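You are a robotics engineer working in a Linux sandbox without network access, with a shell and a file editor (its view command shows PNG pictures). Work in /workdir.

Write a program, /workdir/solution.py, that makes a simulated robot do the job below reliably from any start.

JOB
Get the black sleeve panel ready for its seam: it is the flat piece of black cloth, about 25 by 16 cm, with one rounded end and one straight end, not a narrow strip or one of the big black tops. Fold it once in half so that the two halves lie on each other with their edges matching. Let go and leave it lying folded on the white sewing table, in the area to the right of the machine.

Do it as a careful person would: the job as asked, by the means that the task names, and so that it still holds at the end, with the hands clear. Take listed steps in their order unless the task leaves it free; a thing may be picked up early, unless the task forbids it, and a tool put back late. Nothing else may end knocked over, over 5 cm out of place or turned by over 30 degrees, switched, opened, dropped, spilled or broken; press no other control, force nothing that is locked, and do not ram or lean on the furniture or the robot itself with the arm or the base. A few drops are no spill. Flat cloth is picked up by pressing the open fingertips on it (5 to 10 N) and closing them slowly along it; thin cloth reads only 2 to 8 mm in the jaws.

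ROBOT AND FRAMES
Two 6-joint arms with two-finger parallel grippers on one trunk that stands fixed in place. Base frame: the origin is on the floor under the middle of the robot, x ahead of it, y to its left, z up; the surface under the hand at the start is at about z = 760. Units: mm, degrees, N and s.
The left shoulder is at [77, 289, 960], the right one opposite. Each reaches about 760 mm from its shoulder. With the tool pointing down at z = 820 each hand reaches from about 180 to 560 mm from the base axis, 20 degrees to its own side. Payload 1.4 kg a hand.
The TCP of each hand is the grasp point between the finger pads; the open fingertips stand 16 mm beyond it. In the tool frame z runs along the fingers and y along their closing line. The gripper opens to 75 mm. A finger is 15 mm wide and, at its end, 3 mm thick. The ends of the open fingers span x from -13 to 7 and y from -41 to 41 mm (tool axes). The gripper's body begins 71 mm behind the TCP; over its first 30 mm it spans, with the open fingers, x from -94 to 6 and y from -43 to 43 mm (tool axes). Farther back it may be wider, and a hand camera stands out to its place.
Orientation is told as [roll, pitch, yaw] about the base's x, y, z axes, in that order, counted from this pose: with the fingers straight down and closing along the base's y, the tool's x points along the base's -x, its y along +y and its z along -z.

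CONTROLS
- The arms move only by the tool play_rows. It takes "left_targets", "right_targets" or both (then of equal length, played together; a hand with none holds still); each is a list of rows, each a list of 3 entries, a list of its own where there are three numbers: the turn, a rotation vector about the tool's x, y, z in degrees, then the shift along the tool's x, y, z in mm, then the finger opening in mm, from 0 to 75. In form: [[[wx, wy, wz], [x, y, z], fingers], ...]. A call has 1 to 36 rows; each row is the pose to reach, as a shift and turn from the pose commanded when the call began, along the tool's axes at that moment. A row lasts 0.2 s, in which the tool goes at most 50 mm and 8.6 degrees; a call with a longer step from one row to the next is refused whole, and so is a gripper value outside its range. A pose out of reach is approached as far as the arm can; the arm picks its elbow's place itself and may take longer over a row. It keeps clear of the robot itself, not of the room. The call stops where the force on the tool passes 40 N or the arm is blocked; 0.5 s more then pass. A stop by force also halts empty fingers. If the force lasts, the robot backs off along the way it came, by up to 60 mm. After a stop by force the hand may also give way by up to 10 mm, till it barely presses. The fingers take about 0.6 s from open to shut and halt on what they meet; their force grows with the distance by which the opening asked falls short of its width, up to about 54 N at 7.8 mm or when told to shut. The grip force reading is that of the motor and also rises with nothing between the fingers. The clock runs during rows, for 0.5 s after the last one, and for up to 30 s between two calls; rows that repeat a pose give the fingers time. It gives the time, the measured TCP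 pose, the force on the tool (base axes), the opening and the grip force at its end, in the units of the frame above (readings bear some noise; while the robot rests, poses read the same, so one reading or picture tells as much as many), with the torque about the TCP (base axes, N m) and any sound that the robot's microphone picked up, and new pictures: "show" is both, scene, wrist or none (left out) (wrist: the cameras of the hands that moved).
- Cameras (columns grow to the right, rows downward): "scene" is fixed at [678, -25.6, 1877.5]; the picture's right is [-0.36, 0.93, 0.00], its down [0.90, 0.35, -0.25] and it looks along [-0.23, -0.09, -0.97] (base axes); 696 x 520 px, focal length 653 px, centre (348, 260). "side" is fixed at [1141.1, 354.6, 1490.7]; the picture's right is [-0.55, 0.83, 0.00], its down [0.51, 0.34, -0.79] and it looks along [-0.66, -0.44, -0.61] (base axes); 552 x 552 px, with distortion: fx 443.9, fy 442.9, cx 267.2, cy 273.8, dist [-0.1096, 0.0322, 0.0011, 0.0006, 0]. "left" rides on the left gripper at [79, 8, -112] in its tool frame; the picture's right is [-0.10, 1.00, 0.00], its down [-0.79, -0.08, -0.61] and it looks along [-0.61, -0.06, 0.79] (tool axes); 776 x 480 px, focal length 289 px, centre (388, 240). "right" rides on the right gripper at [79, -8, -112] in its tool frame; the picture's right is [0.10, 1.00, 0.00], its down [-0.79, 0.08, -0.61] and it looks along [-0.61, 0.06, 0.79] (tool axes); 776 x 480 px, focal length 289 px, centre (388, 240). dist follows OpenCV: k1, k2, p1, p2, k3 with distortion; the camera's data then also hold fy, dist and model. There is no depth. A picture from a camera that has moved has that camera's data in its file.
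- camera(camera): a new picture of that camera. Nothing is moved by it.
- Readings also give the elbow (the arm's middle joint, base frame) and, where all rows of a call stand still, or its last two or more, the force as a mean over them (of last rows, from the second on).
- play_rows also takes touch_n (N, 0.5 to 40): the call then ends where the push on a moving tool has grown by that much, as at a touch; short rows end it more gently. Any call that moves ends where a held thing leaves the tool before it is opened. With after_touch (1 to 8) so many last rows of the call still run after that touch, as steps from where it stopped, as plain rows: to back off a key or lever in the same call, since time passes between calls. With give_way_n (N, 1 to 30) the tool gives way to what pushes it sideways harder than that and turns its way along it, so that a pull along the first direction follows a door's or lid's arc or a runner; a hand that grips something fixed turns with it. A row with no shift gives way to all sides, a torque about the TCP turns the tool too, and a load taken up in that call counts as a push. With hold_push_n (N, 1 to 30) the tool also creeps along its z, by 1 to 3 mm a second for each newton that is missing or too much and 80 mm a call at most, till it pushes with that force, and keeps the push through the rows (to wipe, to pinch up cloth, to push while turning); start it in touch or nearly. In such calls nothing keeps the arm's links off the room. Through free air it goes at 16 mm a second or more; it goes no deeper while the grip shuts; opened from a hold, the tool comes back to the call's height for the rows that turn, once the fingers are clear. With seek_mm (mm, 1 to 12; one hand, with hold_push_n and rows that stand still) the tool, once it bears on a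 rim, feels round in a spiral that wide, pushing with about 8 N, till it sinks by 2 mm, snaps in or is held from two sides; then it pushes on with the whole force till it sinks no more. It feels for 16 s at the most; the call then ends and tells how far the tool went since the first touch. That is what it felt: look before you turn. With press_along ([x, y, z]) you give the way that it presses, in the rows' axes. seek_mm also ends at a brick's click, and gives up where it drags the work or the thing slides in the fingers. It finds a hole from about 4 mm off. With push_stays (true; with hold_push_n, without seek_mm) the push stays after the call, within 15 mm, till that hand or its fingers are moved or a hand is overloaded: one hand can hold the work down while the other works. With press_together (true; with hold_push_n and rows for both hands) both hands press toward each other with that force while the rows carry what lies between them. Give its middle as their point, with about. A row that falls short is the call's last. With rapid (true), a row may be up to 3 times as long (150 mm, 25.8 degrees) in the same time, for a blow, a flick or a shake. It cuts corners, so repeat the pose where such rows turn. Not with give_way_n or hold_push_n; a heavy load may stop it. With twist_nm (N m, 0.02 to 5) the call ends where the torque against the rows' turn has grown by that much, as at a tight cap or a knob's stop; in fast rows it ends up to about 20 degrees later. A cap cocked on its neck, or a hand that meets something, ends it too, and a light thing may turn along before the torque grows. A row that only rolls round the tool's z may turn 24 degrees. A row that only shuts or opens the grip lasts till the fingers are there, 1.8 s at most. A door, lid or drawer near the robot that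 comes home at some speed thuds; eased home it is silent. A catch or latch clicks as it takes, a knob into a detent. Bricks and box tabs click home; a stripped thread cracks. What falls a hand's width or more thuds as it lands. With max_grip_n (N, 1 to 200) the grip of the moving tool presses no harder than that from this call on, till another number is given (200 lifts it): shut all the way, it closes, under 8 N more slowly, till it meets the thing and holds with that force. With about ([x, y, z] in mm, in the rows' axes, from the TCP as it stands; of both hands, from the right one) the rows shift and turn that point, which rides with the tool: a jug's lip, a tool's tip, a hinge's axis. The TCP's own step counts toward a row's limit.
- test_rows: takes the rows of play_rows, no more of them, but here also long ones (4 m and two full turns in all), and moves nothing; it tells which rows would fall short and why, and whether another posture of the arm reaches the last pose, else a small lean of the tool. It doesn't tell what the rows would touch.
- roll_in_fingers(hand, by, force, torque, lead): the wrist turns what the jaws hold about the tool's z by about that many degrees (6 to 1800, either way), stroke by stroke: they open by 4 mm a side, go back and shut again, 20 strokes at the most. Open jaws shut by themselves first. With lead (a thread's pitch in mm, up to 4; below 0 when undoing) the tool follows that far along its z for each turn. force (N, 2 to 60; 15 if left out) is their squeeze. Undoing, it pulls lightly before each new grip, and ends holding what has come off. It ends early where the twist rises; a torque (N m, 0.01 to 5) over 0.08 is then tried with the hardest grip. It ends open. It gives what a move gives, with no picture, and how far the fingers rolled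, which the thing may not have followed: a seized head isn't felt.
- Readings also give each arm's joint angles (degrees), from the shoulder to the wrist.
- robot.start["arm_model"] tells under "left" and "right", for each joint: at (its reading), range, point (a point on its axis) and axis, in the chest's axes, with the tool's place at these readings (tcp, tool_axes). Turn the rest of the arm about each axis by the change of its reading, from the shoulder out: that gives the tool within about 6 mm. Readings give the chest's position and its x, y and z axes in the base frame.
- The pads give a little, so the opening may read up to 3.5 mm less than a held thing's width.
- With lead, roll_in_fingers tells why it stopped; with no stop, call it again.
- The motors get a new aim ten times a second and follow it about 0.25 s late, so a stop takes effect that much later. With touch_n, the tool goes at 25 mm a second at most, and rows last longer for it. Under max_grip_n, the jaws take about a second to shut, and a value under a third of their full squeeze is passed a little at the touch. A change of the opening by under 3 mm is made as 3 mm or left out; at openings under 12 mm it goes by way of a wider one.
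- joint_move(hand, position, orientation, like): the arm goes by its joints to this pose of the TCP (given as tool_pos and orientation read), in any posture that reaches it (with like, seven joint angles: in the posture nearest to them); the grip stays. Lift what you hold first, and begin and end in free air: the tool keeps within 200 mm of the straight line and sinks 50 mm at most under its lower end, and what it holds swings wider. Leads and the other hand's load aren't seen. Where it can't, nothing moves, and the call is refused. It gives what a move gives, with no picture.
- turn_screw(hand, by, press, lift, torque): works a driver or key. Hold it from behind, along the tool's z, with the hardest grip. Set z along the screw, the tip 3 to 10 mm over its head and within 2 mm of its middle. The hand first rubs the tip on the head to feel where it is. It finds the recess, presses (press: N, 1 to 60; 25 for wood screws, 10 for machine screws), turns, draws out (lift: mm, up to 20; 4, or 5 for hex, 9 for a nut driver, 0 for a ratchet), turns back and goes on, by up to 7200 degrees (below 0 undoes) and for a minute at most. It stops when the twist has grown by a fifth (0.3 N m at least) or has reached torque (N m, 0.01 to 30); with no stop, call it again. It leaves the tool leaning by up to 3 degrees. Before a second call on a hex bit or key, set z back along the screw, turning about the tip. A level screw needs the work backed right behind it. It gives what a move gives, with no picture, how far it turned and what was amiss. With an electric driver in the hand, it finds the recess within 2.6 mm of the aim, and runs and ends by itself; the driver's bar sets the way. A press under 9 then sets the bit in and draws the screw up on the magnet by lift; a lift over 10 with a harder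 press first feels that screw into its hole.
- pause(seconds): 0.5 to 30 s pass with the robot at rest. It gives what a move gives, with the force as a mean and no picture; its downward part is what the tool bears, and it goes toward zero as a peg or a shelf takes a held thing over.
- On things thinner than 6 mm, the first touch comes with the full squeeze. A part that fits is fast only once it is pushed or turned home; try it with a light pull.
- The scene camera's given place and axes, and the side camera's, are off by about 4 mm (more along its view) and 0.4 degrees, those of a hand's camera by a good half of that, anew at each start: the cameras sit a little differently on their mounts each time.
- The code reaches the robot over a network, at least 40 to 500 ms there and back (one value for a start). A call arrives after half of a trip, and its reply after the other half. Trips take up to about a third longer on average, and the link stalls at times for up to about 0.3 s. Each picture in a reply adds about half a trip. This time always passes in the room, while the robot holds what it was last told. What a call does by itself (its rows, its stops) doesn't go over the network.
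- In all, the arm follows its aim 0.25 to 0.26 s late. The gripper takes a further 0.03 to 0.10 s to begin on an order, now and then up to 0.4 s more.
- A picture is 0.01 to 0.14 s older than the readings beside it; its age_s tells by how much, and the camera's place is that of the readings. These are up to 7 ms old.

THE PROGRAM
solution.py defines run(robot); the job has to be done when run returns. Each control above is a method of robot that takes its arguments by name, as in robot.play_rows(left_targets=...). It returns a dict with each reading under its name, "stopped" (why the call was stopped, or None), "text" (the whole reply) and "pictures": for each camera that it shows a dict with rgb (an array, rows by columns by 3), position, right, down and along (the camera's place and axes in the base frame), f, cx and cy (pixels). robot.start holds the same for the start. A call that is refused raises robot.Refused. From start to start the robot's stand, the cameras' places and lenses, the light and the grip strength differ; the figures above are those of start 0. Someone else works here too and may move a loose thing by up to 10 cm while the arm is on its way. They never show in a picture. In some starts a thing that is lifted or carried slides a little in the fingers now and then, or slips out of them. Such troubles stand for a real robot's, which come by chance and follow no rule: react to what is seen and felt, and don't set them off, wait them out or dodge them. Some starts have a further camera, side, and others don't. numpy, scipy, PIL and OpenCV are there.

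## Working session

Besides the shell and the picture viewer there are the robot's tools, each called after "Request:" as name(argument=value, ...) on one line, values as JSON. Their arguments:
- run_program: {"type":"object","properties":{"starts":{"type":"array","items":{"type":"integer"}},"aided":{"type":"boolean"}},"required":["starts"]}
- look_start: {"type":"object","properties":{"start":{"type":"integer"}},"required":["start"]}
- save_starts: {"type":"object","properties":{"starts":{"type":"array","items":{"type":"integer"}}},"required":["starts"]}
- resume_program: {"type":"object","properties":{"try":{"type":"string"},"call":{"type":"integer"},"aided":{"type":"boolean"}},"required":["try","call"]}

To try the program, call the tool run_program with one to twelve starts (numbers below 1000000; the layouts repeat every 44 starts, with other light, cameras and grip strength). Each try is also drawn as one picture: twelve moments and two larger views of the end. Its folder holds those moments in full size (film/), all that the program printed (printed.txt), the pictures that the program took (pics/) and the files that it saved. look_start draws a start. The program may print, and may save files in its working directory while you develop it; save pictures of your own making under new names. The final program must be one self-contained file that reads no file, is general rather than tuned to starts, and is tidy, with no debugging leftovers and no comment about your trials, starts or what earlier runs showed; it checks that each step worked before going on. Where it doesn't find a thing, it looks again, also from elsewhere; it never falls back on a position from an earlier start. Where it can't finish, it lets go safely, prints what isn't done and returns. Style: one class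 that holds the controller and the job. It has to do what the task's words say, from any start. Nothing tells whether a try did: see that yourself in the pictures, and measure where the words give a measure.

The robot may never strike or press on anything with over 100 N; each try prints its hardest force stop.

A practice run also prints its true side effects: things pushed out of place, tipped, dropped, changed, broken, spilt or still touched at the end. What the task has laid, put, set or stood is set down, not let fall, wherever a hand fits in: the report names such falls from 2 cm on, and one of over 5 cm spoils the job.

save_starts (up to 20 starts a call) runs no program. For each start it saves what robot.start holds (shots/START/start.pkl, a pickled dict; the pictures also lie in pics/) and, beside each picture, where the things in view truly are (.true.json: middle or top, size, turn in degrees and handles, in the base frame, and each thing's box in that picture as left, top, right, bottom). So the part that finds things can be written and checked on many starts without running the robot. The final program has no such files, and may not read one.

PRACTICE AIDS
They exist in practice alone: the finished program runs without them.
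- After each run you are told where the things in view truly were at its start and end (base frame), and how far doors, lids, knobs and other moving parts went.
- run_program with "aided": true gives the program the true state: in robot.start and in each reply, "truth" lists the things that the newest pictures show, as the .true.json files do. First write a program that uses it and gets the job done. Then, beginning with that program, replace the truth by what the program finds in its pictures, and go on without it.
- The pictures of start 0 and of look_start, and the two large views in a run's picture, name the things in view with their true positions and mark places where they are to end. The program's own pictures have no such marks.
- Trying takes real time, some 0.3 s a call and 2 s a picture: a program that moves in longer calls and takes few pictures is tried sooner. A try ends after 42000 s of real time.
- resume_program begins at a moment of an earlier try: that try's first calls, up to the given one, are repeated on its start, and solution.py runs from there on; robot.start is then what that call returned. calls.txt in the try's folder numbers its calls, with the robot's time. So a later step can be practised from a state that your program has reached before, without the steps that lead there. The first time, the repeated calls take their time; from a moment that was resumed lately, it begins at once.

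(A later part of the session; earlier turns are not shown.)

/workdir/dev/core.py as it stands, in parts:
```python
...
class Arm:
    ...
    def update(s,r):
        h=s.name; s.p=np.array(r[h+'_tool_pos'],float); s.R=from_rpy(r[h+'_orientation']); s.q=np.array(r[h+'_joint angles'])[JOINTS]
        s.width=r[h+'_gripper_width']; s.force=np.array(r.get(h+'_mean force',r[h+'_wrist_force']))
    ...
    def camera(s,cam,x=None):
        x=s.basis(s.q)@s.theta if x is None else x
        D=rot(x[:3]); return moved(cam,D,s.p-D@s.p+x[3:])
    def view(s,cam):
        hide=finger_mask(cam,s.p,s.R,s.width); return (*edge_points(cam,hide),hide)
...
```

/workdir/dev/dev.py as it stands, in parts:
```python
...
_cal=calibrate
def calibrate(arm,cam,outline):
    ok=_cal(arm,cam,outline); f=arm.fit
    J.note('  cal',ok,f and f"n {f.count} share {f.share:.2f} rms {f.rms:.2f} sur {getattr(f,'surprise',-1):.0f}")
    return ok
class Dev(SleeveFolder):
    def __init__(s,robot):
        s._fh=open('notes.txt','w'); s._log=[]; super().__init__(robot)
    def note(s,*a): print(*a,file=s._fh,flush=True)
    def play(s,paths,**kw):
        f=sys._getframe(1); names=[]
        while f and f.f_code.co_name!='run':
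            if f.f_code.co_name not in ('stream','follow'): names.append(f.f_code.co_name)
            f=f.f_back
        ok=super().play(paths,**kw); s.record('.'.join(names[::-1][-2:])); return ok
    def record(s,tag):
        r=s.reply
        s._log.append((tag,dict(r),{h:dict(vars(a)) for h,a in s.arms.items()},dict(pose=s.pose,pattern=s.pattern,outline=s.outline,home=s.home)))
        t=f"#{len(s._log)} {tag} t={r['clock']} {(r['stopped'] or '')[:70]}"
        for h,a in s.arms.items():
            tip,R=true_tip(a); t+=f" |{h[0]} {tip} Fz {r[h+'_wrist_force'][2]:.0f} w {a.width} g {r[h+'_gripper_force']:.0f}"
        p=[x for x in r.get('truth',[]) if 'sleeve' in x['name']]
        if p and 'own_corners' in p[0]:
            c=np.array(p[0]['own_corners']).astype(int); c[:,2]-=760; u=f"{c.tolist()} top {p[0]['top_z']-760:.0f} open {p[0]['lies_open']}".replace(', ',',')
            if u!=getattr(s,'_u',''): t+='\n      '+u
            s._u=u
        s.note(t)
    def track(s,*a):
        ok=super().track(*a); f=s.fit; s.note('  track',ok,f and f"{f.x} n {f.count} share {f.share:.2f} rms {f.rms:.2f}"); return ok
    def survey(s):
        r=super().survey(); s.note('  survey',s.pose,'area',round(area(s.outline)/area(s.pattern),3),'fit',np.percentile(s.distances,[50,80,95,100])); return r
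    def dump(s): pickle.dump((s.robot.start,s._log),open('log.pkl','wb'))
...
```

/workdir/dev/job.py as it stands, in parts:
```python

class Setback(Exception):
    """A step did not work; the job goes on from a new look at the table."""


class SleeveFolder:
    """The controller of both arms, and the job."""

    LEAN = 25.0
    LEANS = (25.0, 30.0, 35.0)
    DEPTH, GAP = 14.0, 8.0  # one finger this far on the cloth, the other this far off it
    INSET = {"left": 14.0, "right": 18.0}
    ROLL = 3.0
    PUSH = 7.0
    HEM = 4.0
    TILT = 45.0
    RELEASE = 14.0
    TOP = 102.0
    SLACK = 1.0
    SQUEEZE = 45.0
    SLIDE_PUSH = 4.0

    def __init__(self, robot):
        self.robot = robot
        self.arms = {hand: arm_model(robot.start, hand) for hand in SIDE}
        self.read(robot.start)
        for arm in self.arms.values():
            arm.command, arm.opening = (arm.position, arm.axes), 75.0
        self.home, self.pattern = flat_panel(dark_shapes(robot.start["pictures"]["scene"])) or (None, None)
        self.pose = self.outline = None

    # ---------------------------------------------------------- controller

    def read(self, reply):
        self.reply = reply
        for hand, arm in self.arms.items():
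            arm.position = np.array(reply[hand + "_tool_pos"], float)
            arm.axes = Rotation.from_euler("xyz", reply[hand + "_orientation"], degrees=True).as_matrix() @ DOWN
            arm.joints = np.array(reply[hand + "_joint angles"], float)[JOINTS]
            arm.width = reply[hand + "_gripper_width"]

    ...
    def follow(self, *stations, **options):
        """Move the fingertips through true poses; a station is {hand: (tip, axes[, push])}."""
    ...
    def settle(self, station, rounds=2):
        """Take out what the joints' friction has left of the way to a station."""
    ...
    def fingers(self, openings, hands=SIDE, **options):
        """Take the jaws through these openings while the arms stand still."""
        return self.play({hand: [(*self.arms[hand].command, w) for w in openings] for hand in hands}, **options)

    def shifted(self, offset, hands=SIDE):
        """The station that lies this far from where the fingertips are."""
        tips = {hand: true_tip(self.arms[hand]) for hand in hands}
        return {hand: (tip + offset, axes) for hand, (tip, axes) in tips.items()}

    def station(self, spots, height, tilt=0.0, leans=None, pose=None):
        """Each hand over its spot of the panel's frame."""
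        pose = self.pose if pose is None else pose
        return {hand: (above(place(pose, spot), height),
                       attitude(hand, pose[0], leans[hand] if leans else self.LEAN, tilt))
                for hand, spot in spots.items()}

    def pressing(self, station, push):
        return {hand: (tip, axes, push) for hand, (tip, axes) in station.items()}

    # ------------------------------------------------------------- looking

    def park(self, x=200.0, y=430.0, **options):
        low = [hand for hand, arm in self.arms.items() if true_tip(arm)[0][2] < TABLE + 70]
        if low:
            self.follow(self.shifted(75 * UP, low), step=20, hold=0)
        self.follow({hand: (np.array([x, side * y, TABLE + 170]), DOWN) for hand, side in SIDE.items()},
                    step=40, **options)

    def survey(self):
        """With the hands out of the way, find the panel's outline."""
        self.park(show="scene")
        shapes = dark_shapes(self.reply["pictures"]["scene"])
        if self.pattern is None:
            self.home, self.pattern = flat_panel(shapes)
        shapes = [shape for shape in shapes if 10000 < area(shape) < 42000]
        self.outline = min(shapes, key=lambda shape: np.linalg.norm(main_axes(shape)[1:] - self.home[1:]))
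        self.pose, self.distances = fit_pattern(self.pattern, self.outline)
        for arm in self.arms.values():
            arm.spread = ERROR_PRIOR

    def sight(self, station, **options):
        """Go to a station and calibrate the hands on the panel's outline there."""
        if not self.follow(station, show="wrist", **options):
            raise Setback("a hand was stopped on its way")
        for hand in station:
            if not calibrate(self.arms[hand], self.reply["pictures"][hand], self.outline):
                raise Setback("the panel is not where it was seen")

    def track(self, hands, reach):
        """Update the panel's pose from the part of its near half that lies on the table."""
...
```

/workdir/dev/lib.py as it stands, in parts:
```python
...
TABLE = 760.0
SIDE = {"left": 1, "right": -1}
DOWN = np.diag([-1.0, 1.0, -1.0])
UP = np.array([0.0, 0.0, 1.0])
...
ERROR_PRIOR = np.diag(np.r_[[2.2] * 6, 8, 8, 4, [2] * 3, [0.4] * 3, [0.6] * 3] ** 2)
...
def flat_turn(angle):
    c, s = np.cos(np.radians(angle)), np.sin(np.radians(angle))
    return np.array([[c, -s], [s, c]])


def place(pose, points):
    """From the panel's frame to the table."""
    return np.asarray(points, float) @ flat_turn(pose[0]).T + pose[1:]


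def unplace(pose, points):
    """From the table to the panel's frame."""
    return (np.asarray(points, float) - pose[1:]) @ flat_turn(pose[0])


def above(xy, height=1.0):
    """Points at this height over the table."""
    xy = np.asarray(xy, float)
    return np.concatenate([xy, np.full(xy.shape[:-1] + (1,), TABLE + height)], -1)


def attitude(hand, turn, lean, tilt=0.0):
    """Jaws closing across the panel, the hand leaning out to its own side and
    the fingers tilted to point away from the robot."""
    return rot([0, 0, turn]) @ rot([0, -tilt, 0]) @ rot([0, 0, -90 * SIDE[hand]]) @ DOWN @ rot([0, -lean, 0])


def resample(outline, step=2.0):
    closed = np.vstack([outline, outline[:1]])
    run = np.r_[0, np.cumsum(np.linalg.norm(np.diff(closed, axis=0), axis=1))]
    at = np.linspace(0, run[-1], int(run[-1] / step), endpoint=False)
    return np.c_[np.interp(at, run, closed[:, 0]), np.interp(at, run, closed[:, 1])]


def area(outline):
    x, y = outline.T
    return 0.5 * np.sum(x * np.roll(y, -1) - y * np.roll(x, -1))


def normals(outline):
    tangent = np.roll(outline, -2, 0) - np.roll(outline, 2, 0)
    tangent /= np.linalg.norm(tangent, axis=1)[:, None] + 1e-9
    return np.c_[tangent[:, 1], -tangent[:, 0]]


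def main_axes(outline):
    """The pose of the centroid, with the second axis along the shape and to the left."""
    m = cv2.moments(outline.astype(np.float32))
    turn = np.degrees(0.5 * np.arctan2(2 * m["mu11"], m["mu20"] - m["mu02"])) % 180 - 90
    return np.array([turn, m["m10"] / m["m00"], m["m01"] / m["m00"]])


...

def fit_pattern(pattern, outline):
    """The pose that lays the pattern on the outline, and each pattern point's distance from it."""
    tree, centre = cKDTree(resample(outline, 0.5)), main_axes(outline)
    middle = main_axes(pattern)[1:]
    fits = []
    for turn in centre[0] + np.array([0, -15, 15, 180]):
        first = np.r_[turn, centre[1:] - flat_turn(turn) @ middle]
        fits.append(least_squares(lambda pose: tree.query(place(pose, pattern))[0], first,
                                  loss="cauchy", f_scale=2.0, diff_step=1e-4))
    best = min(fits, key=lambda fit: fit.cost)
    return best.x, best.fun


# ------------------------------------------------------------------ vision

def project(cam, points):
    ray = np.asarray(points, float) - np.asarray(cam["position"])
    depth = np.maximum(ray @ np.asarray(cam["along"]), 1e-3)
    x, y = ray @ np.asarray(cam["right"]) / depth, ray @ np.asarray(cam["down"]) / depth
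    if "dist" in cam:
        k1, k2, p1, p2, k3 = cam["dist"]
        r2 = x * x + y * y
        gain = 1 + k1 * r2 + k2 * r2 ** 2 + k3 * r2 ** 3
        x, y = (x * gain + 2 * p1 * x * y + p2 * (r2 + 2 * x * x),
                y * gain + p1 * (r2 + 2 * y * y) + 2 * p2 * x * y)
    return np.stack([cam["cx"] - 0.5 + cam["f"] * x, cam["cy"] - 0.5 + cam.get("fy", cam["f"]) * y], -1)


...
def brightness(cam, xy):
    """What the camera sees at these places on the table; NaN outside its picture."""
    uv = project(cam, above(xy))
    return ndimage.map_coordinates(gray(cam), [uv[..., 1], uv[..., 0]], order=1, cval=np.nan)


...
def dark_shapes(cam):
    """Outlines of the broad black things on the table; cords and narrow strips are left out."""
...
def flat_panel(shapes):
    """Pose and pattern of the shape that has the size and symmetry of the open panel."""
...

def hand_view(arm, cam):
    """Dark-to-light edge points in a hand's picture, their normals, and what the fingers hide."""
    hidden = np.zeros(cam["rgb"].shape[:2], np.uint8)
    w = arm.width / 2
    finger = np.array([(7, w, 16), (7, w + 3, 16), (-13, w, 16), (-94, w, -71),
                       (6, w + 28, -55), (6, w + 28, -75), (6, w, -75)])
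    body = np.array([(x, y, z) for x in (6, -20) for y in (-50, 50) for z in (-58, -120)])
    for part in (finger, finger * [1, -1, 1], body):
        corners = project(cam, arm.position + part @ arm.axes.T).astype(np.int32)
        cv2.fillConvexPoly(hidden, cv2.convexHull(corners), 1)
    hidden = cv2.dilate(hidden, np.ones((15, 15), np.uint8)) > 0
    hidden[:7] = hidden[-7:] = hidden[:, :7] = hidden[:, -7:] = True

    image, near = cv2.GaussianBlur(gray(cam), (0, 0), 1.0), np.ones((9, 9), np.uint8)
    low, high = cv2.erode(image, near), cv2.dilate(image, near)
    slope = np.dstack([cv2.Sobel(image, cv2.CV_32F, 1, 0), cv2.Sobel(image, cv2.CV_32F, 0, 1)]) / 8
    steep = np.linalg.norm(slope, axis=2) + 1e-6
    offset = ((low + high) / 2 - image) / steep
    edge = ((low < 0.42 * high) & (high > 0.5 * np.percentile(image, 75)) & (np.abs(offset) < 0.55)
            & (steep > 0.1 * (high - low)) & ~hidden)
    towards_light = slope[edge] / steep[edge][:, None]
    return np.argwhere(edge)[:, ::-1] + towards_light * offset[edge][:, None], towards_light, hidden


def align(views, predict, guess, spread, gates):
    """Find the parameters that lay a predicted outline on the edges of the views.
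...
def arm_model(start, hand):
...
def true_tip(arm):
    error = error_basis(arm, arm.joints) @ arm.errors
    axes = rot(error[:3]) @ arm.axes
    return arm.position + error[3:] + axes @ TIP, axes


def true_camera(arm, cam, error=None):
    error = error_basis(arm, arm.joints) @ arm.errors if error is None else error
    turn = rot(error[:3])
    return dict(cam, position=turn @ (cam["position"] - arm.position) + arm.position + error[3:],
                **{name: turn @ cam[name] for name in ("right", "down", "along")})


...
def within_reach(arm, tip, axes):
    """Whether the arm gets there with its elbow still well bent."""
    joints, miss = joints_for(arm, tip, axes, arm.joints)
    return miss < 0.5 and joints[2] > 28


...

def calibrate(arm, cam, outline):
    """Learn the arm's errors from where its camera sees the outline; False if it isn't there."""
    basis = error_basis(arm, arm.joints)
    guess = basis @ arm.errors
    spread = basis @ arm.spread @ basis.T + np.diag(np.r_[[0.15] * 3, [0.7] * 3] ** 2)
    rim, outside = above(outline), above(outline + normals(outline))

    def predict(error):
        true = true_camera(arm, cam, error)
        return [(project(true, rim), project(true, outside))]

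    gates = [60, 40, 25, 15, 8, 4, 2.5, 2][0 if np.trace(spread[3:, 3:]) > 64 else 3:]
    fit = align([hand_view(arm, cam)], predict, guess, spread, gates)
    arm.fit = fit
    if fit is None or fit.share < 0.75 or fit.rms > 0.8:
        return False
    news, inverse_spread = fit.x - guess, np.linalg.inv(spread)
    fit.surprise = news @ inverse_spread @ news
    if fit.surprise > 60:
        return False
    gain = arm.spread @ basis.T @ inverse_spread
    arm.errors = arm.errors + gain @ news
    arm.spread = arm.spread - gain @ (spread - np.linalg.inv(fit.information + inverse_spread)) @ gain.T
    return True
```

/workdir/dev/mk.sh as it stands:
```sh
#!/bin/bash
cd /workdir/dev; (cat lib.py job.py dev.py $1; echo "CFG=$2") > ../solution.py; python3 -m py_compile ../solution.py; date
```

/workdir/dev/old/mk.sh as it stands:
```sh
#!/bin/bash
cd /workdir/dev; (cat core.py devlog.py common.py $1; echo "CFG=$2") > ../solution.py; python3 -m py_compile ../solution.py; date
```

View /workdir/dev/m.png

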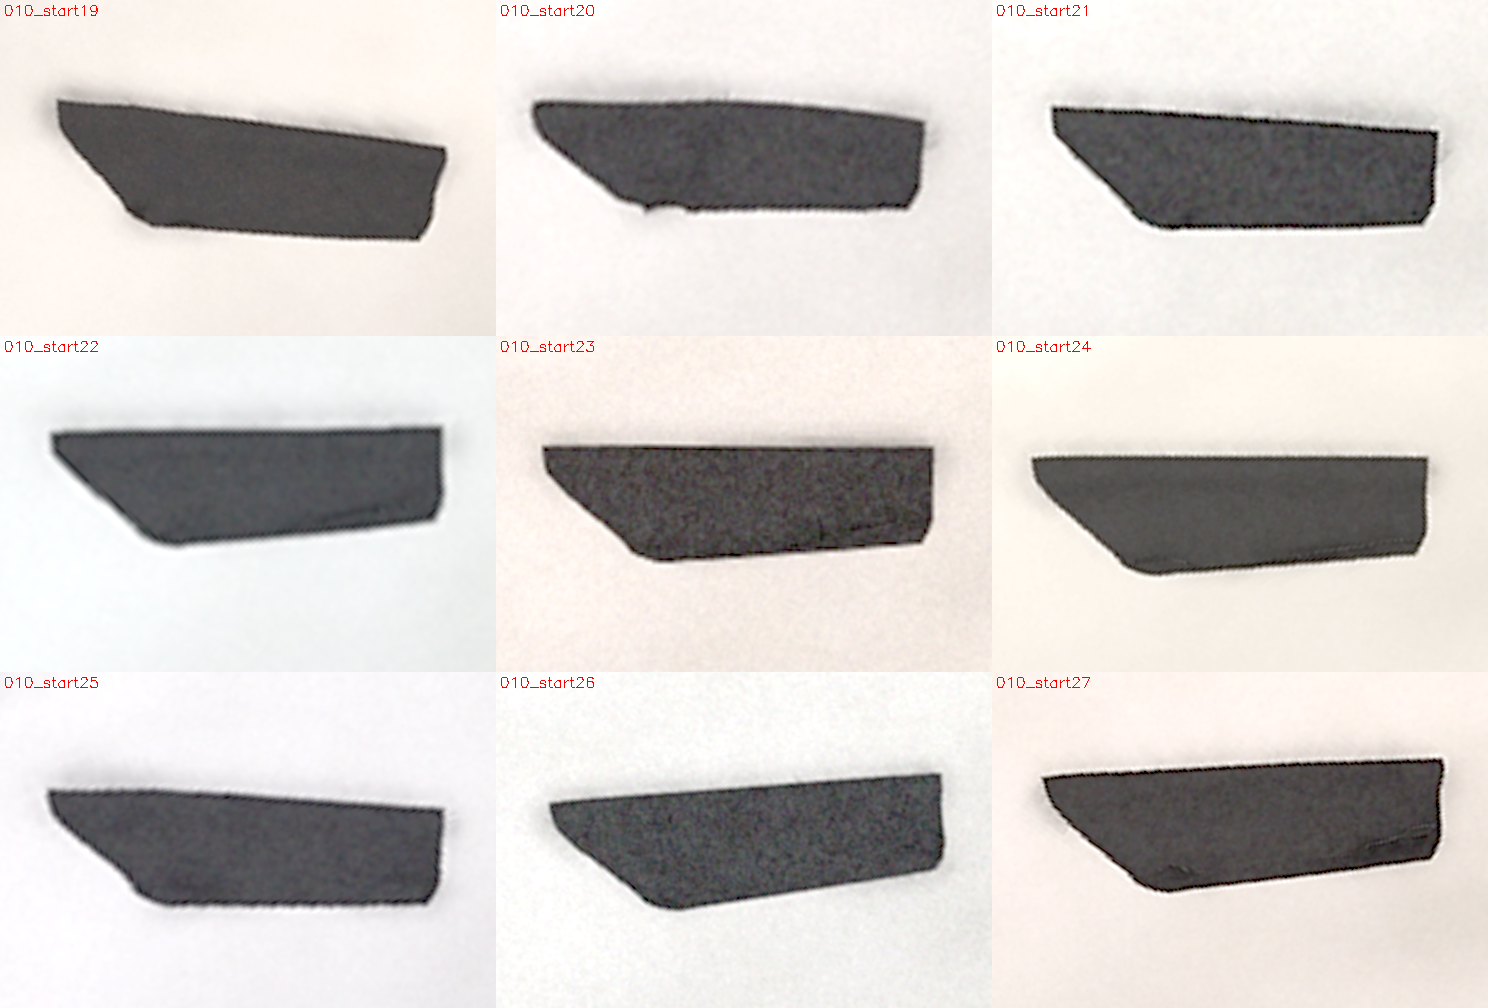

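```bash
cd /workdir/dev; cat > t9.py <<'E'
exec(open('lib.py').read())
import pickle,glob
np.set_printoptions(precision=1,suppress=True,linewidth=200)
T=lambda r:[t for t in r['truth'] if 'sleeve' in t['name']][0]
for d in sorted(glob.glob('../runs/009*')):
    st,L=pickle.load(open(d+'/log.pkl','rb'))
    o=[int(T(L[i+1][1])['top_z']-760) for i in range(len(L)-1) if L[i][0].endswith('fingers') and L[i][2]['left']['opening']>5 and L[i][2]['right']['opening']>5]
    print(d[8:],o)
def half_of(pattern):
    h=np.c_[np.minimum(pattern[:,0],0),pattern[:,1]]
    return resample(h)
for d in sorted(glob.glob('../runs/010*'))+['../runs/008_start6']:
    st,L=pickle.load(open(d+'/log.pkl','rb')); P=L[-1][3]['pattern']; r=L[-1][1]; c=np.array(T(r)['own_corners'])
    O=[s for s in dark_shapes(r['pictures']['scene']) if 12000<area(s)<20000]; O=min(O,key=lambda s:np.linalg.norm(s.mean(0)-c[:,:2].mean(0)))
    H=half_of(P); pose,dist=fit_pattern(H,O); S=unplace(pose,O)
    def width(S,u):
        k=S[abs(S[:,1]-u)<6]; return np.median(k[k[:,0]>k[:,0].mean(),0])-np.median(k[k[:,0]<k[:,0].mean(),0])
    us=(-95,-30,45,95)
    print(d[8:],round(area(O)/area(P),3),np.percentile(dist,[50,90,100]),'dw',np.array([width(S,u)-width(H,u) for u in us]),'dl',round(np.ptp(S[:,1])-np.ptp(H[:,1]),1),'true',(c[1]-c[0])[:2],(c[2]-c[3])[:2])
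E
python3 t9.py
```

```text
009_start11 [13, 9, 10, 9, 7, 8]
009_start12 [11, 12, 13, 11, 10, 13]
009_start14 [13, 9, 8, 10, 8, 9]
009_start15 [10, 10, 13, 10, 12, 10]
009_start17 [12, 13, 12, 11, 10, 10]
009_start18 [14, 10, 17, 12, 12, 11]
009_start8 [15, 15, 14, 14, 13, 11]
009_start9 [10, 10, 12, 11, 11, 11]
010_start19 0.47 [1.4 3.2 5.7] dw [-3.5 -2.5 -4.7 -4.8] dl -2.4 true [12.  5.] [ -6. -10.]
010_start20 0.462 [1.6 7.1 9.5] dw [-5.3 -2.2 -9.8 -4.5] dl -0.2 true [4. 9.] [-11. -19.]
010_start21 0.475 [1.3 2.5 4.4] dw [-3.5 -2.1 -2.7 -5.1] dl -2.4 true [9. 8.] [ -3. -11.]
010_start22 0.475 [1.4 2.2 3.4] dw [-3.  -3.3 -3.1 -3.6] dl -0.8 true [15.  4.] [ 6. -9.]
010_start23 0.48 [1.1 2.  3. ] dw [-2.2 -2.9 -3.3 -3.8] dl 0.0 true [18.  3.] [  6. -10.]
010_start24 0.48 [1.2 1.8 3. ] dw [-3.4 -2.2 -3.  -3.1] dl -0.1 true [11.  5.] [ 7. -8.]
010_start25 0.474 [1.5 3.9 4.5] dw [-2.6 -3.1 -4.3 -7.1] dl 2.2 true [5. 3.] [ -4. -12.]
010_start26 0.477 [1.3 2.  3.4] dw [-3.3 -2.9 -3.1 -3. ] dl -0.8 true [3. 6.] [ 4. -9.]
010_start27 0.49 [0.6 1.2 3.5] dw [-1.7 -0.5 -1.3 -0.1] dl 1.1 true [13. 10.] [  8. -10.]
008_start6 0.479 [1.2 2.1 5.6] dw [-3.4 -2.3 -1.6 -2.1] dl -2.0 true [ 0. 11.] [ -4. -13.]
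```

```bash
cd /workdir/dev && cp job.py old/job_v1.py && cp lib.py old/lib_v1.py && python3 - <<'E'
s=open('lib.py').read()
old=s[s.index("def fit_pattern("):s.index("# ------------------------------------------------------------------ vision")]
new='''def fit_pattern(pattern, outline):
    """The pose that lays the pattern on most of the outline, and each outline point's distance from it."""
    tree, centre = cKDTree(resample(pattern, 0.5)), main_axes(outline)
    middle = main_axes(pattern)[1:]

    def misfit(pose):
        return tree.query(unplace(pose, outline))[0]

    guesses = [np.r_[turn, centre[1:] - flat_turn(turn) @ (middle + [aside, 0])]
               for turn in centre[0] + np.array([0, -15, 15, 180, 165, 195]) for aside in (0, -30, 30)]
    best = min((least_squares(misfit, guess, loss="arctan", f_scale=4.0, max_nfev=25) for guess in guesses),
               key=lambda fit: fit.cost)
    return np.r_[(best.x[0] + 180) % 360 - 180, best.x[1:]], best.fun


def span_at(shape, along):
    """Where a shape begins and ends across the panel, at this place along it."""
    across = shape[np.abs(shape[:, 1] - along) < 2, 0]
    return np.array([across.min(), across.max()]) if len(across) else np.zeros(2)


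def edge_ends(pattern):
    """For each hand, the place along the panel where the long edges end on its side."""
    return {hand: pattern[np.argmax(pattern @ [1, 0.35 * side]), 1] for hand, side in SIDE.items()}


'''
s=s.replace(old,new)
s=s.replace('''def hand_view(arm, cam):''','''def still_there(cam, outline):
    """Whether enough of the outline shows black against white to pin it in both directions."""
    out = normals(outline)
    seen = out[brightness(cam, outline - 4 * out) < 0.4 * brightness(cam, outline + 4 * out)]
    return np.linalg.eigvalsh(seen.T @ seen)[0] > 10


def hand_view(arm, cam):''')
s=s.replace('''def calibrate(arm, cam, outline):
    """Learn the arm's errors from where its camera sees the outline; False if it isn't there."""''','''def calibrate(arm, cam, outline, lying):
    """Learn the arm's errors from where its camera sees the part of the outline that is lying
    on the table; False if that isn't there."""''')
s=s.replace("rim, outside = above(outline), above(outline + normals(outline))","rim, outside = above(outline[lying]), above((outline + normals(outline))[lying])")
open('lib.py','w').write(s)

s=open('job.py').read()
ctl=s[s.index("    # ---------------------------------------------------------- controller"):s.index("    def station(self")]
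head='''
class SleeveFolder:
    """The controller of both arms, and the job."""

    ROUNDS = 12  # looks at the table, each followed by the step that is then due
    PARKING = ((200.0, 430.0), (150.0, 490.0))
    LEANS = (25.0, 30.0, 35.0)  # outward lean keeps the grippers apart; more of it reaches farther
    DEPTH, GAP = 22.0, 6.0  # in a pinch one finger stands this far on the cloth, the other this far off it
    INSET = 14.0  # of the grips, from the ends of the long edge
    ROLL = 3.0  # puts the finger that is off the cloth firmly on the table
    PINCH_PUSH, SLIDE_PUSH, SQUEEZE = 7.0, 3.0, 45.0
    TILT = 45.0  # of the fingers while they lay the upper half down
    LANDING = (18.0, 14.0)  # the fingertips let go this far from the near edge and this high

    def __init__(self, robot):
        self.robot = robot
        self.arms = {hand: arm_model(robot.start, hand) for hand in SIDE}
        self.read(robot.start)
        for arm in self.arms.values():
            arm.command, arm.opening = (arm.position, arm.axes), 75.0
        self.home, self.pattern = flat_panel(dark_shapes(robot.start["pictures"]["scene"])) or (None, None)
        self.pose = self.outline = self.lying = None
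        self.steady = False

'''
tail='''    def station(self, spots, height, tilt=0.0, leans=None, pose=None):
        """Each hand over its spot of the panel's frame."""
        pose = self.pose if pose is None else pose
        return {hand: (above(place(pose, spot), height),
                       attitude(hand, pose[0], leans[hand] if leans else self.LEANS[0], tilt))
                for hand, spot in spots.items()}

    def reaches(self, *stations):
        return all(within_reach(self.arms[hand], *goal) for station in stations for hand, goal in station.items())

    def move(self, *stations, **options):
        if not self.follow(*stations, **options):
            raise Setback("a hand was stopped on its way")

    def press(self, stations, push):
        """Set the fingertips down at the first station and take them on through the others, pushing down."""
        pushing = [{hand: (*goal, push) for hand, goal in station.items()} for station in stations]
        self.move(stations[0], *pushing, step=6)

    def holding(self):
        return [hand for hand, arm in self.arms.items() if arm.opening == 0 and arm.width > 0.5]

    def let_go(self):
        """Open the jaws that are shut, near the table if they hold the cloth."""
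        for hand in self.holding():
            height = true_tip(self.arms[hand])[0][2] - TABLE
            self.follow(self.shifted((15 - height) * UP, [hand]), step=8)
        shut = [hand for hand, arm in self.arms.items() if arm.opening < 12]
        if shut:
            self.fingers([self.DEPTH + self.GAP] * 2, shut)

    def park(self, x, y, **options):
        """Raise the hands and take them to the sides, clear of the work and of the cameras' view."""
        low = [hand for hand, arm in self.arms.items() if true_tip(arm)[0][2] < TABLE + 70]
        if low:
            self.follow(self.shifted(75 * UP, low), step=20, hold=0)
        self.follow({hand: (above([x, side * y], 170), DOWN) for hand, side in SIDE.items()}, step=40, **options)

    # ------------------------------------------------------------- looking

    def overviews(self):
        """Pictures of the table from the fixed cameras, with the hands in one place after another."""
        for x, y in self.PARKING:
            self.park(x, y, show="scene")
            yield self.reply["pictures"].get("scene") or self.robot.camera(camera="scene")["pictures"]["scene"]
        if "side" in self.robot.start["pictures"]:
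            yield self.robot.camera(camera="side")["pictures"]["side"]

    def find_outline(self):
        for picture in self.overviews():
            shapes = dark_shapes(picture)
            if self.pattern is None:
                self.home, self.pattern = flat_panel(shapes) or (None, None)
            if self.pattern is None:
                continue
            away = {np.linalg.norm(main_axes(shape)[1:] - self.home[1:]): shape for shape in shapes
                    if 0.25 < area(shape) / area(self.pattern) < 1.15}
            if away and min(away) < 230:
                return away[min(away)]
        raise Setback("the sleeve panel was not found")

    def survey(self):
        """Find the panel and tell how it lies: "folded", "flat" or "untidy"."""
        before, self.outline = self.outline, self.find_outline()
        self.steady = before is not None and cKDTree(before).query(self.outline)[0].max() < 4
        for arm in self.arms.values():
            arm.spread = ERROR_PRIOR
        share = area(self.outline) / area(self.pattern)
        if 0.42 < share < 0.54:
            for side in (1, -1):
                half = resample(np.c_[side * np.maximum(side * self.pattern[:, 0], 0), self.pattern[:, 1]])
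                if fit_pattern(half, self.outline)[1].max() < 14:
                    return "folded"
        self.pose, distances = fit_pattern(self.pattern, self.outline)
        if abs(self.pose[0]) > 90:
            self.pattern, self.pose[0] = -self.pattern, self.pose[0] - 180 * np.sign(self.pose[0])
        self.lying = distances < 4
        return "flat" if share > 0.88 and distances.max() < 22 else "untidy"

    def sight(self, station, overview=False, **options):
        """Go to a station, check that the panel is where it was seen, and calibrate the hands on it."""
        overview = overview and not self.steady
        self.move(station, show="both" if overview else "wrist", **options)
        pictures = self.reply["pictures"]
        if (overview and not still_there(pictures["scene"], self.outline)) or not all(
                calibrate(self.arms[hand], pictures[hand], self.outline, self.lying) for hand in station):
            for arm in self.arms.values():
                arm.errors = np.zeros_like(arm.errors)
            raise Setback("the panel was not seen where it was expected")

    def track(self, within):
        """Update the panel's pose from this much of its near side, which still lies on the table."""
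        lying = self.pattern[:, 0] < self.pattern[:, 0].min() + within
        rim, outside = self.pattern[lying], (self.pattern + normals(self.pattern))[lying]
        pictures = [(arm, self.reply["pictures"][hand]) for hand, arm in self.arms.items()]
        cams = [true_camera(*picture) for picture in pictures]

        def predict(pose):
            return [(project(cam, above(place(pose, rim))), project(cam, above(place(pose, outside))))
                    for cam in cams]

        fit = align([hand_view(*picture) for picture in pictures], predict, self.pose,
                    np.diag([5.0, 15, 15]) ** 2, [40, 25, 15, 8, 4, 3])
        self.fit = fit
        if fit is not None and fit.share > 0.6:
            self.pose = fit.x

    # --------------------------------------------------------------- steps

    def pinch_station(self, spots, height, leans=None, pose=None, depth=DEPTH):
        """The open jaws astride the edge at these spots."""
        side = np.sign(next(iter(spots.values()))[0])
        middles = {hand: spot + [side * (self.GAP - depth) / 2, 0] for hand, spot in spots.items()}
        return self.station(middles, height, -side * self.ROLL, leans, pose)

    def pinch(self, spots, leans=None, depth=DEPTH):
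        """Press the open fingertips down on the edge and close them; raises if a hand comes up empty."""
        self.sight(self.pinch_station(spots, 8, leans, depth=depth), step=12, opening=depth + self.GAP)
        self.settle(self.pinch_station(spots, 8, leans, depth=depth))
        for _ in range(3):
            self.press([self.pinch_station(spots, 0, leans, depth=depth)], self.PINCH_PUSH)
            if self.fingers([0] * 4, spots, max_grip_n=self.SQUEEZE):
                break
            for hand in spots:
                arm = self.arms[hand]
                arm.opening = arm.width if arm.width > 3 else 0
        self.carry(self.shifted(10 * UP, spots), self.shifted(25 * UP, spots), step=6)

    def carry(self, *stations, **options):
        arrived = self.follow(*stations, **options)
        if not arrived or len(self.holding()) < len(stations[0]):
            raise Setback("the cloth did not stay in the fingers")

    def plan_grips(self, pose):
        """Spots on the far long edge and the hands' leans, for the panel at this pose; None if out of reach."""
        shape = unplace(self.pose, self.outline)
        spots, leans = {}, {}
        for hand, end in edge_ends(self.pattern).items():
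            along = end - SIDE[hand] * self.INSET
            spots[hand] = np.array([span_at(shape, along)[1], along])
            leans[hand] = next((lean for lean in self.LEANS if self.reaches(
                self.pinch_station({hand: spots[hand]}, 0, {hand: lean}, pose))), None)
        return None if None in leans.values() else (spots, leans)

    def work_pose(self):
        """Where the panel first lay, square to the robot, or as much nearer as the hands need."""
        for nearer in range(0, 200, 20):
            pose = np.array([0, self.home[1] - nearer, self.home[2]])
            if self.plan_grips(pose + [0, 30, 0]):
                break
        return pose

    def slide(self, goal):
        """Drag the flat panel to a pose under the open fingertips; False if they can't reach it."""
        for across in (35, 0, -35, -55) if goal[1] > self.pose[1] else (-35, -55, 0, 35):
            spots = {hand: np.array([across, end - SIDE[hand] * 20]) for hand, end in edge_ends(self.pattern).items()}
            way = [self.station(spots, 0, pose=pose) for pose in np.linspace(self.pose, goal, 4)]
            if abs(self.pose[0]) < 45 and self.reaches(*way):
                self.sight(self.station(spots, 110), overview=True, opening=20)
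                self.sight(self.station(spots, 45))
                self.move(self.station(spots, 8), step=12, hold=0)
                self.press(way, self.SLIDE_PUSH)
                self.move(self.shifted(20 * UP), step=10, hold=0)
                return True
        return False

    def open_out(self):
        """Take the panel by a single layer of a long edge, let it hang, and lay it down flat."""
        shape, ends = unplace(self.pose, self.outline), edge_ends(self.pattern)
        choices = []
        for along in np.arange(ends["right"] + self.INSET, ends["left"] - self.INSET, 8):
            seen, whole = span_at(shape, along), span_at(self.pattern, along)
            single = 2 * np.ptp(seen) - np.ptp(whole)
            choices += [(min(single, 35) - 0.1 * abs(along), single, np.array([edge, along]))
                        for edge, due in zip(seen, whole) if abs(edge - due) < 6]
        for _, single, spot in sorted(choices, key=lambda choice: -choice[0]):
            hands = sorted(SIDE, key=lambda hand: -SIDE[hand] * place(self.pose, spot)[1])
            hand = next((hand for hand in hands if self.reaches(self.pinch_station({hand: spot}, 0))), None)
            if hand:
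                break
        else:
            raise Setback("no free edge of the panel is within reach")
        self.sight(self.station({hand: spot + [0, 30 * SIDE[hand]]}, 110), overview=True)
        self.sight(self.station({hand: spot}, 45))
        self.pinch({hand: spot}, depth=np.clip(single - 6, 12, self.DEPTH))
        goal = np.array([0, min(self.home[1], 440), self.home[2]])
        lift = self.station({hand: [0, spot[1]]}, 170)
        way = [self.station({hand: [across, spot[1]]}, height, tilt, pose=goal) for across, height, tilt in
               ((75, 190, 0), (75, 135, 0), (45, 100, 10), (0, 55, 20), (-40, 25, 25), (-60, 12, 25))]
        self.carry(lift, *way, step=10)
        self.let_go()
        self.move(self.shifted(np.array([-20, 0, 25]), [hand]), step=8, hold=0)

    def fold(self, spots, leans):
        """Pinch the far edge with both hands, lift it, and roll it down onto the near edge."""
        self.sight(self.station({hand: [0, along + 45 * SIDE[hand]] for hand, (_, along) in spots.items()}, 110),
                   overview=True, opening=self.DEPTH + self.GAP)
        self.sight(self.station({hand: [20, along] for hand, (_, along) in spots.items()}, 45, self.TILT, leans))
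        self.sight(self.station({hand: spot - [10, 0] for hand, spot in spots.items()}, 45, 0, leans))
        self.pinch(spots, leans)
        widths = {hand: -span_at(self.pattern, along)[0] for hand, (_, along) in spots.items()}
        half = np.mean(list(widths.values()))

        def over(reach, height, slope, tilt, hands=SIDE):
            """The grips this far beyond the near edge and this high, the cloth rising to them at this slope."""
            station = {}
            for hand in hands:
                dx, dz = (widths[hand] - half) * flat_turn(slope)[:, 0]
                spot = [reach - half + dx, spots[hand][1] - SIDE[hand]]
                station.update(self.station({hand: spot}, height + dz, tilt, leans))
            return station

        # The lift draws the lower half outward, onto the far half of where the panel first lay.
        span, start = 2 * half - self.DEPTH, self.pose.copy()
        self.pose[1] = self.home[1] + half + 5
        pulled = span + start[1] - self.pose[1]
        try:
            self.carry(over(max(pulled, 60), 55, 60, 0), over(66, 80, 85, 10), step=6, turn=4)
            self.carry(over(50, 80, 95, self.TILT), step=6, turn=4, show="wrist")
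            self.track(53)
            self.carry(over(44, 62, 120, self.TILT), over(32, 40, 145, self.TILT), step=6, show="wrist")
        except Setback:
            hands = self.holding()
            if hands:
                self.follow(*(over(*place, hands) for place in
                              ((60, 90, 85, 25), (span - 15, 55, 45, 25), (span, 20, 10, 25))), step=8)
            raise
        self.track(58)
        landing = over(*self.LANDING, 180, self.TILT)
        if not self.follow(landing, step=5):
            self.follow(landing, step=5)
        self.settle(landing)
        self.fingers([12, 12])
        back = np.r_[-flat_turn(self.pose[0])[:, 0], 0]
        self.move(self.shifted(12 * back + 6 * UP), self.shifted(30 * back + 25 * UP), step=6, hold=0)

    def advance(self, state):
        """Take the step that is due for a panel in this state."""
        if state == "flat":
            turn, outward, aside = self.pose - np.r_[0, self.home[1:]]
            grips = self.plan_grips(self.pose)
            if grips and abs(turn) < 12 and -70 < outward < 60 and abs(aside) < 25:
                return self.fold(*grips)
            if self.slide(self.work_pose()):
                return
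        self.open_out()

    def run(self):
        trouble = "the halves do not lie on each other"
        for rounds_left in range(self.ROUNDS, -1, -1):
            try:
                state = self.survey()
                if state == "folded":
                    print("The sleeve panel lies folded in half on the table.")
                    return
                if rounds_left:
                    self.advance(state)
            except (Setback, self.robot.Refused) as setback:
                trouble = str(setback)
                self.let_go()
        print(f"Not done: the sleeve panel is not folded in half ({trouble}).")
'''
exc='''
class Setback(Exception):
    """A step did not work; the job goes on from a new look at the table."""

'''
open('job.py','w').write(exc+head+ctl+tail)

s=open('dev.py').read()
s=s.replace("def calibrate(arm,cam,outline):\n    ok=_cal(arm,cam,outline)","def calibrate(arm,*a):\n    ok=_cal(arm,*a)")
s=s.replace("r=super().survey(); s.note('  survey',s.pose,'area',round(area(s.outline)/area(s.pattern),3),'fit',np.percentile(s.distances,[50,80,95,100])); return r",
"r=super().survey(); s.note('  SURVEY',r,s.pose,'area',round(area(s.outline)/area(s.pattern),3),'lying',None if s.lying is None else round(s.lying.mean(),2)); return r\n    def let_go(s):\n        if sys.exc_info()[1]: s.note('SETBACK',sys.exc_info()[1])\n        super().let_go()")
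s=s.replace("not in ('stream','follow')","not in ('stream','follow','move','advance','overviews','find_outline')")
s=s.replace("class Dev(","_st=still_there\ndef still_there(cam,o):\n    ok=_st(cam,o); J.note('  still',ok); return ok\nclass Dev(")
open('dev.py','w').write(s)
E
cat > x3.py <<'E'
def experiment(J,shove=None,slip=None,landing=None,skew=None):
    """shove: displace the panel first; slip: (carry call, hands) opened once; landing: first fold lands there"""
    if shove is not None:
        J.survey(); J.slide(J.pose+shove)
    if slip:
        carry=J.carry; n=[0]
        def c(*a,**k):
            n[0]+=1
            if n[0]==slip[0]:
                J.note('INJECT',slip); J.fingers([14,14,14],slip[1]); J.follow(J.shifted(25*UP,slip[1])); J.fingers([0,0],slip[1])
                if len(J.holding())<2: raise Setback('injected')
            return carry(*a,**k)
        J.carry=c
    if landing:
        fold=J.fold; good=J.LANDING
        def f(*a):
            J.LANDING=landing; J.fold=fold
            try: fold(*a)
            finally: J.LANDING=good
        J.fold=f
    J.run()
E
cat > t10.py <<'E'
exec(open('lib.py').read())
import pickle,glob,time
np.set_printoptions(precision=1,suppress=True,linewidth=200)
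for d in ['010_start19','010_start20','010_start27','008_start4','008_start5']:
    st,L=pickle.load(open('../runs/'+d+'/log.pkl','rb')); P=L[-1][3]['pattern']; r=L[-1][1]
    O=min([s for s in dark_shapes(r['pictures']['scene']) if 8000<area(s)<37000],key=lambda s:np.linalg.norm(s.mean(0)-[450,-50]))
    t=time.time(); o=[]
    for side in (1,-1):
        half = resample(np.c_[side * np.maximum(side * P[:, 0], 0), P[:, 1]]); p,e=fit_pattern(half,O); o+=[p,round(e.max(),1)]
    p,e=fit_pattern(P,O); print(d,o,p,round(e.max(),1),(e<4).mean().round(2),edge_ends(P),round(time.time()-t,1))
E
python3 t10.py; ./mk.sh x3.py "{0:{},28:dict(slip=(3,['left'])),29:dict(landing=(60.,14.)),30:dict(shove=np.array([20,60,-60]))}"
```

```text
010_start19 [array([ -3. , 458.2, -17.4]), np.float64(36.3), array([ -7.3, 530.8, -27.6]), np.float64(4.3)] [ -8.1 532.9 -26.7] 73.0 0.58 {'left': np.float64(66.2287681228221), 'right': np.float64(-109.05389047775996)} 1.6
010_start20 [array([ -1. , 431.5, -16.4]), np.float64(32.3), array([ -1. , 500.9, -18.9]), np.float64(9.1)] [ -4.  504.8 -19.3] 70.6 0.51 {'left': np.float64(64.98939962785282), 'right': np.float64(-106.66486874388623)} 1.5
010_start27 [array([  6.9, 422. , -98.3]), np.float64(41.1), array([  2.6, 495.7, -93.6]), np.float64(2.5)] [  2.4 496.4 -93.4] 75.9 0.59 {'left': np.float64(66.2754353349242), 'right': np.float64(-108.86039560245467)} 1.4
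008_start4 [array([ -0.7, 482.3,  -1.5]), np.float64(73.2), array([ -1.4, 487.6,  -3.3]), np.float64(72.0)] [ -1.4 485.5  -3.4] 6.4 0.91 {'left': np.float64(65.23895121682358), 'right': np.float64(-107.80041815564577)} 1.1
008_start5 [array([ -13.9,  433.3, -131.5]), np.float64(76.2), array([ -14.2,  435.9, -130.6]), np.float64(76.9)] [ -13.9  434.3 -131.5] 4.4 0.98 {'left': np.float64(65.86685984175854), 'right': np.float64(-107.64118959899706)} 1.1
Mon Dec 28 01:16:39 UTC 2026
```

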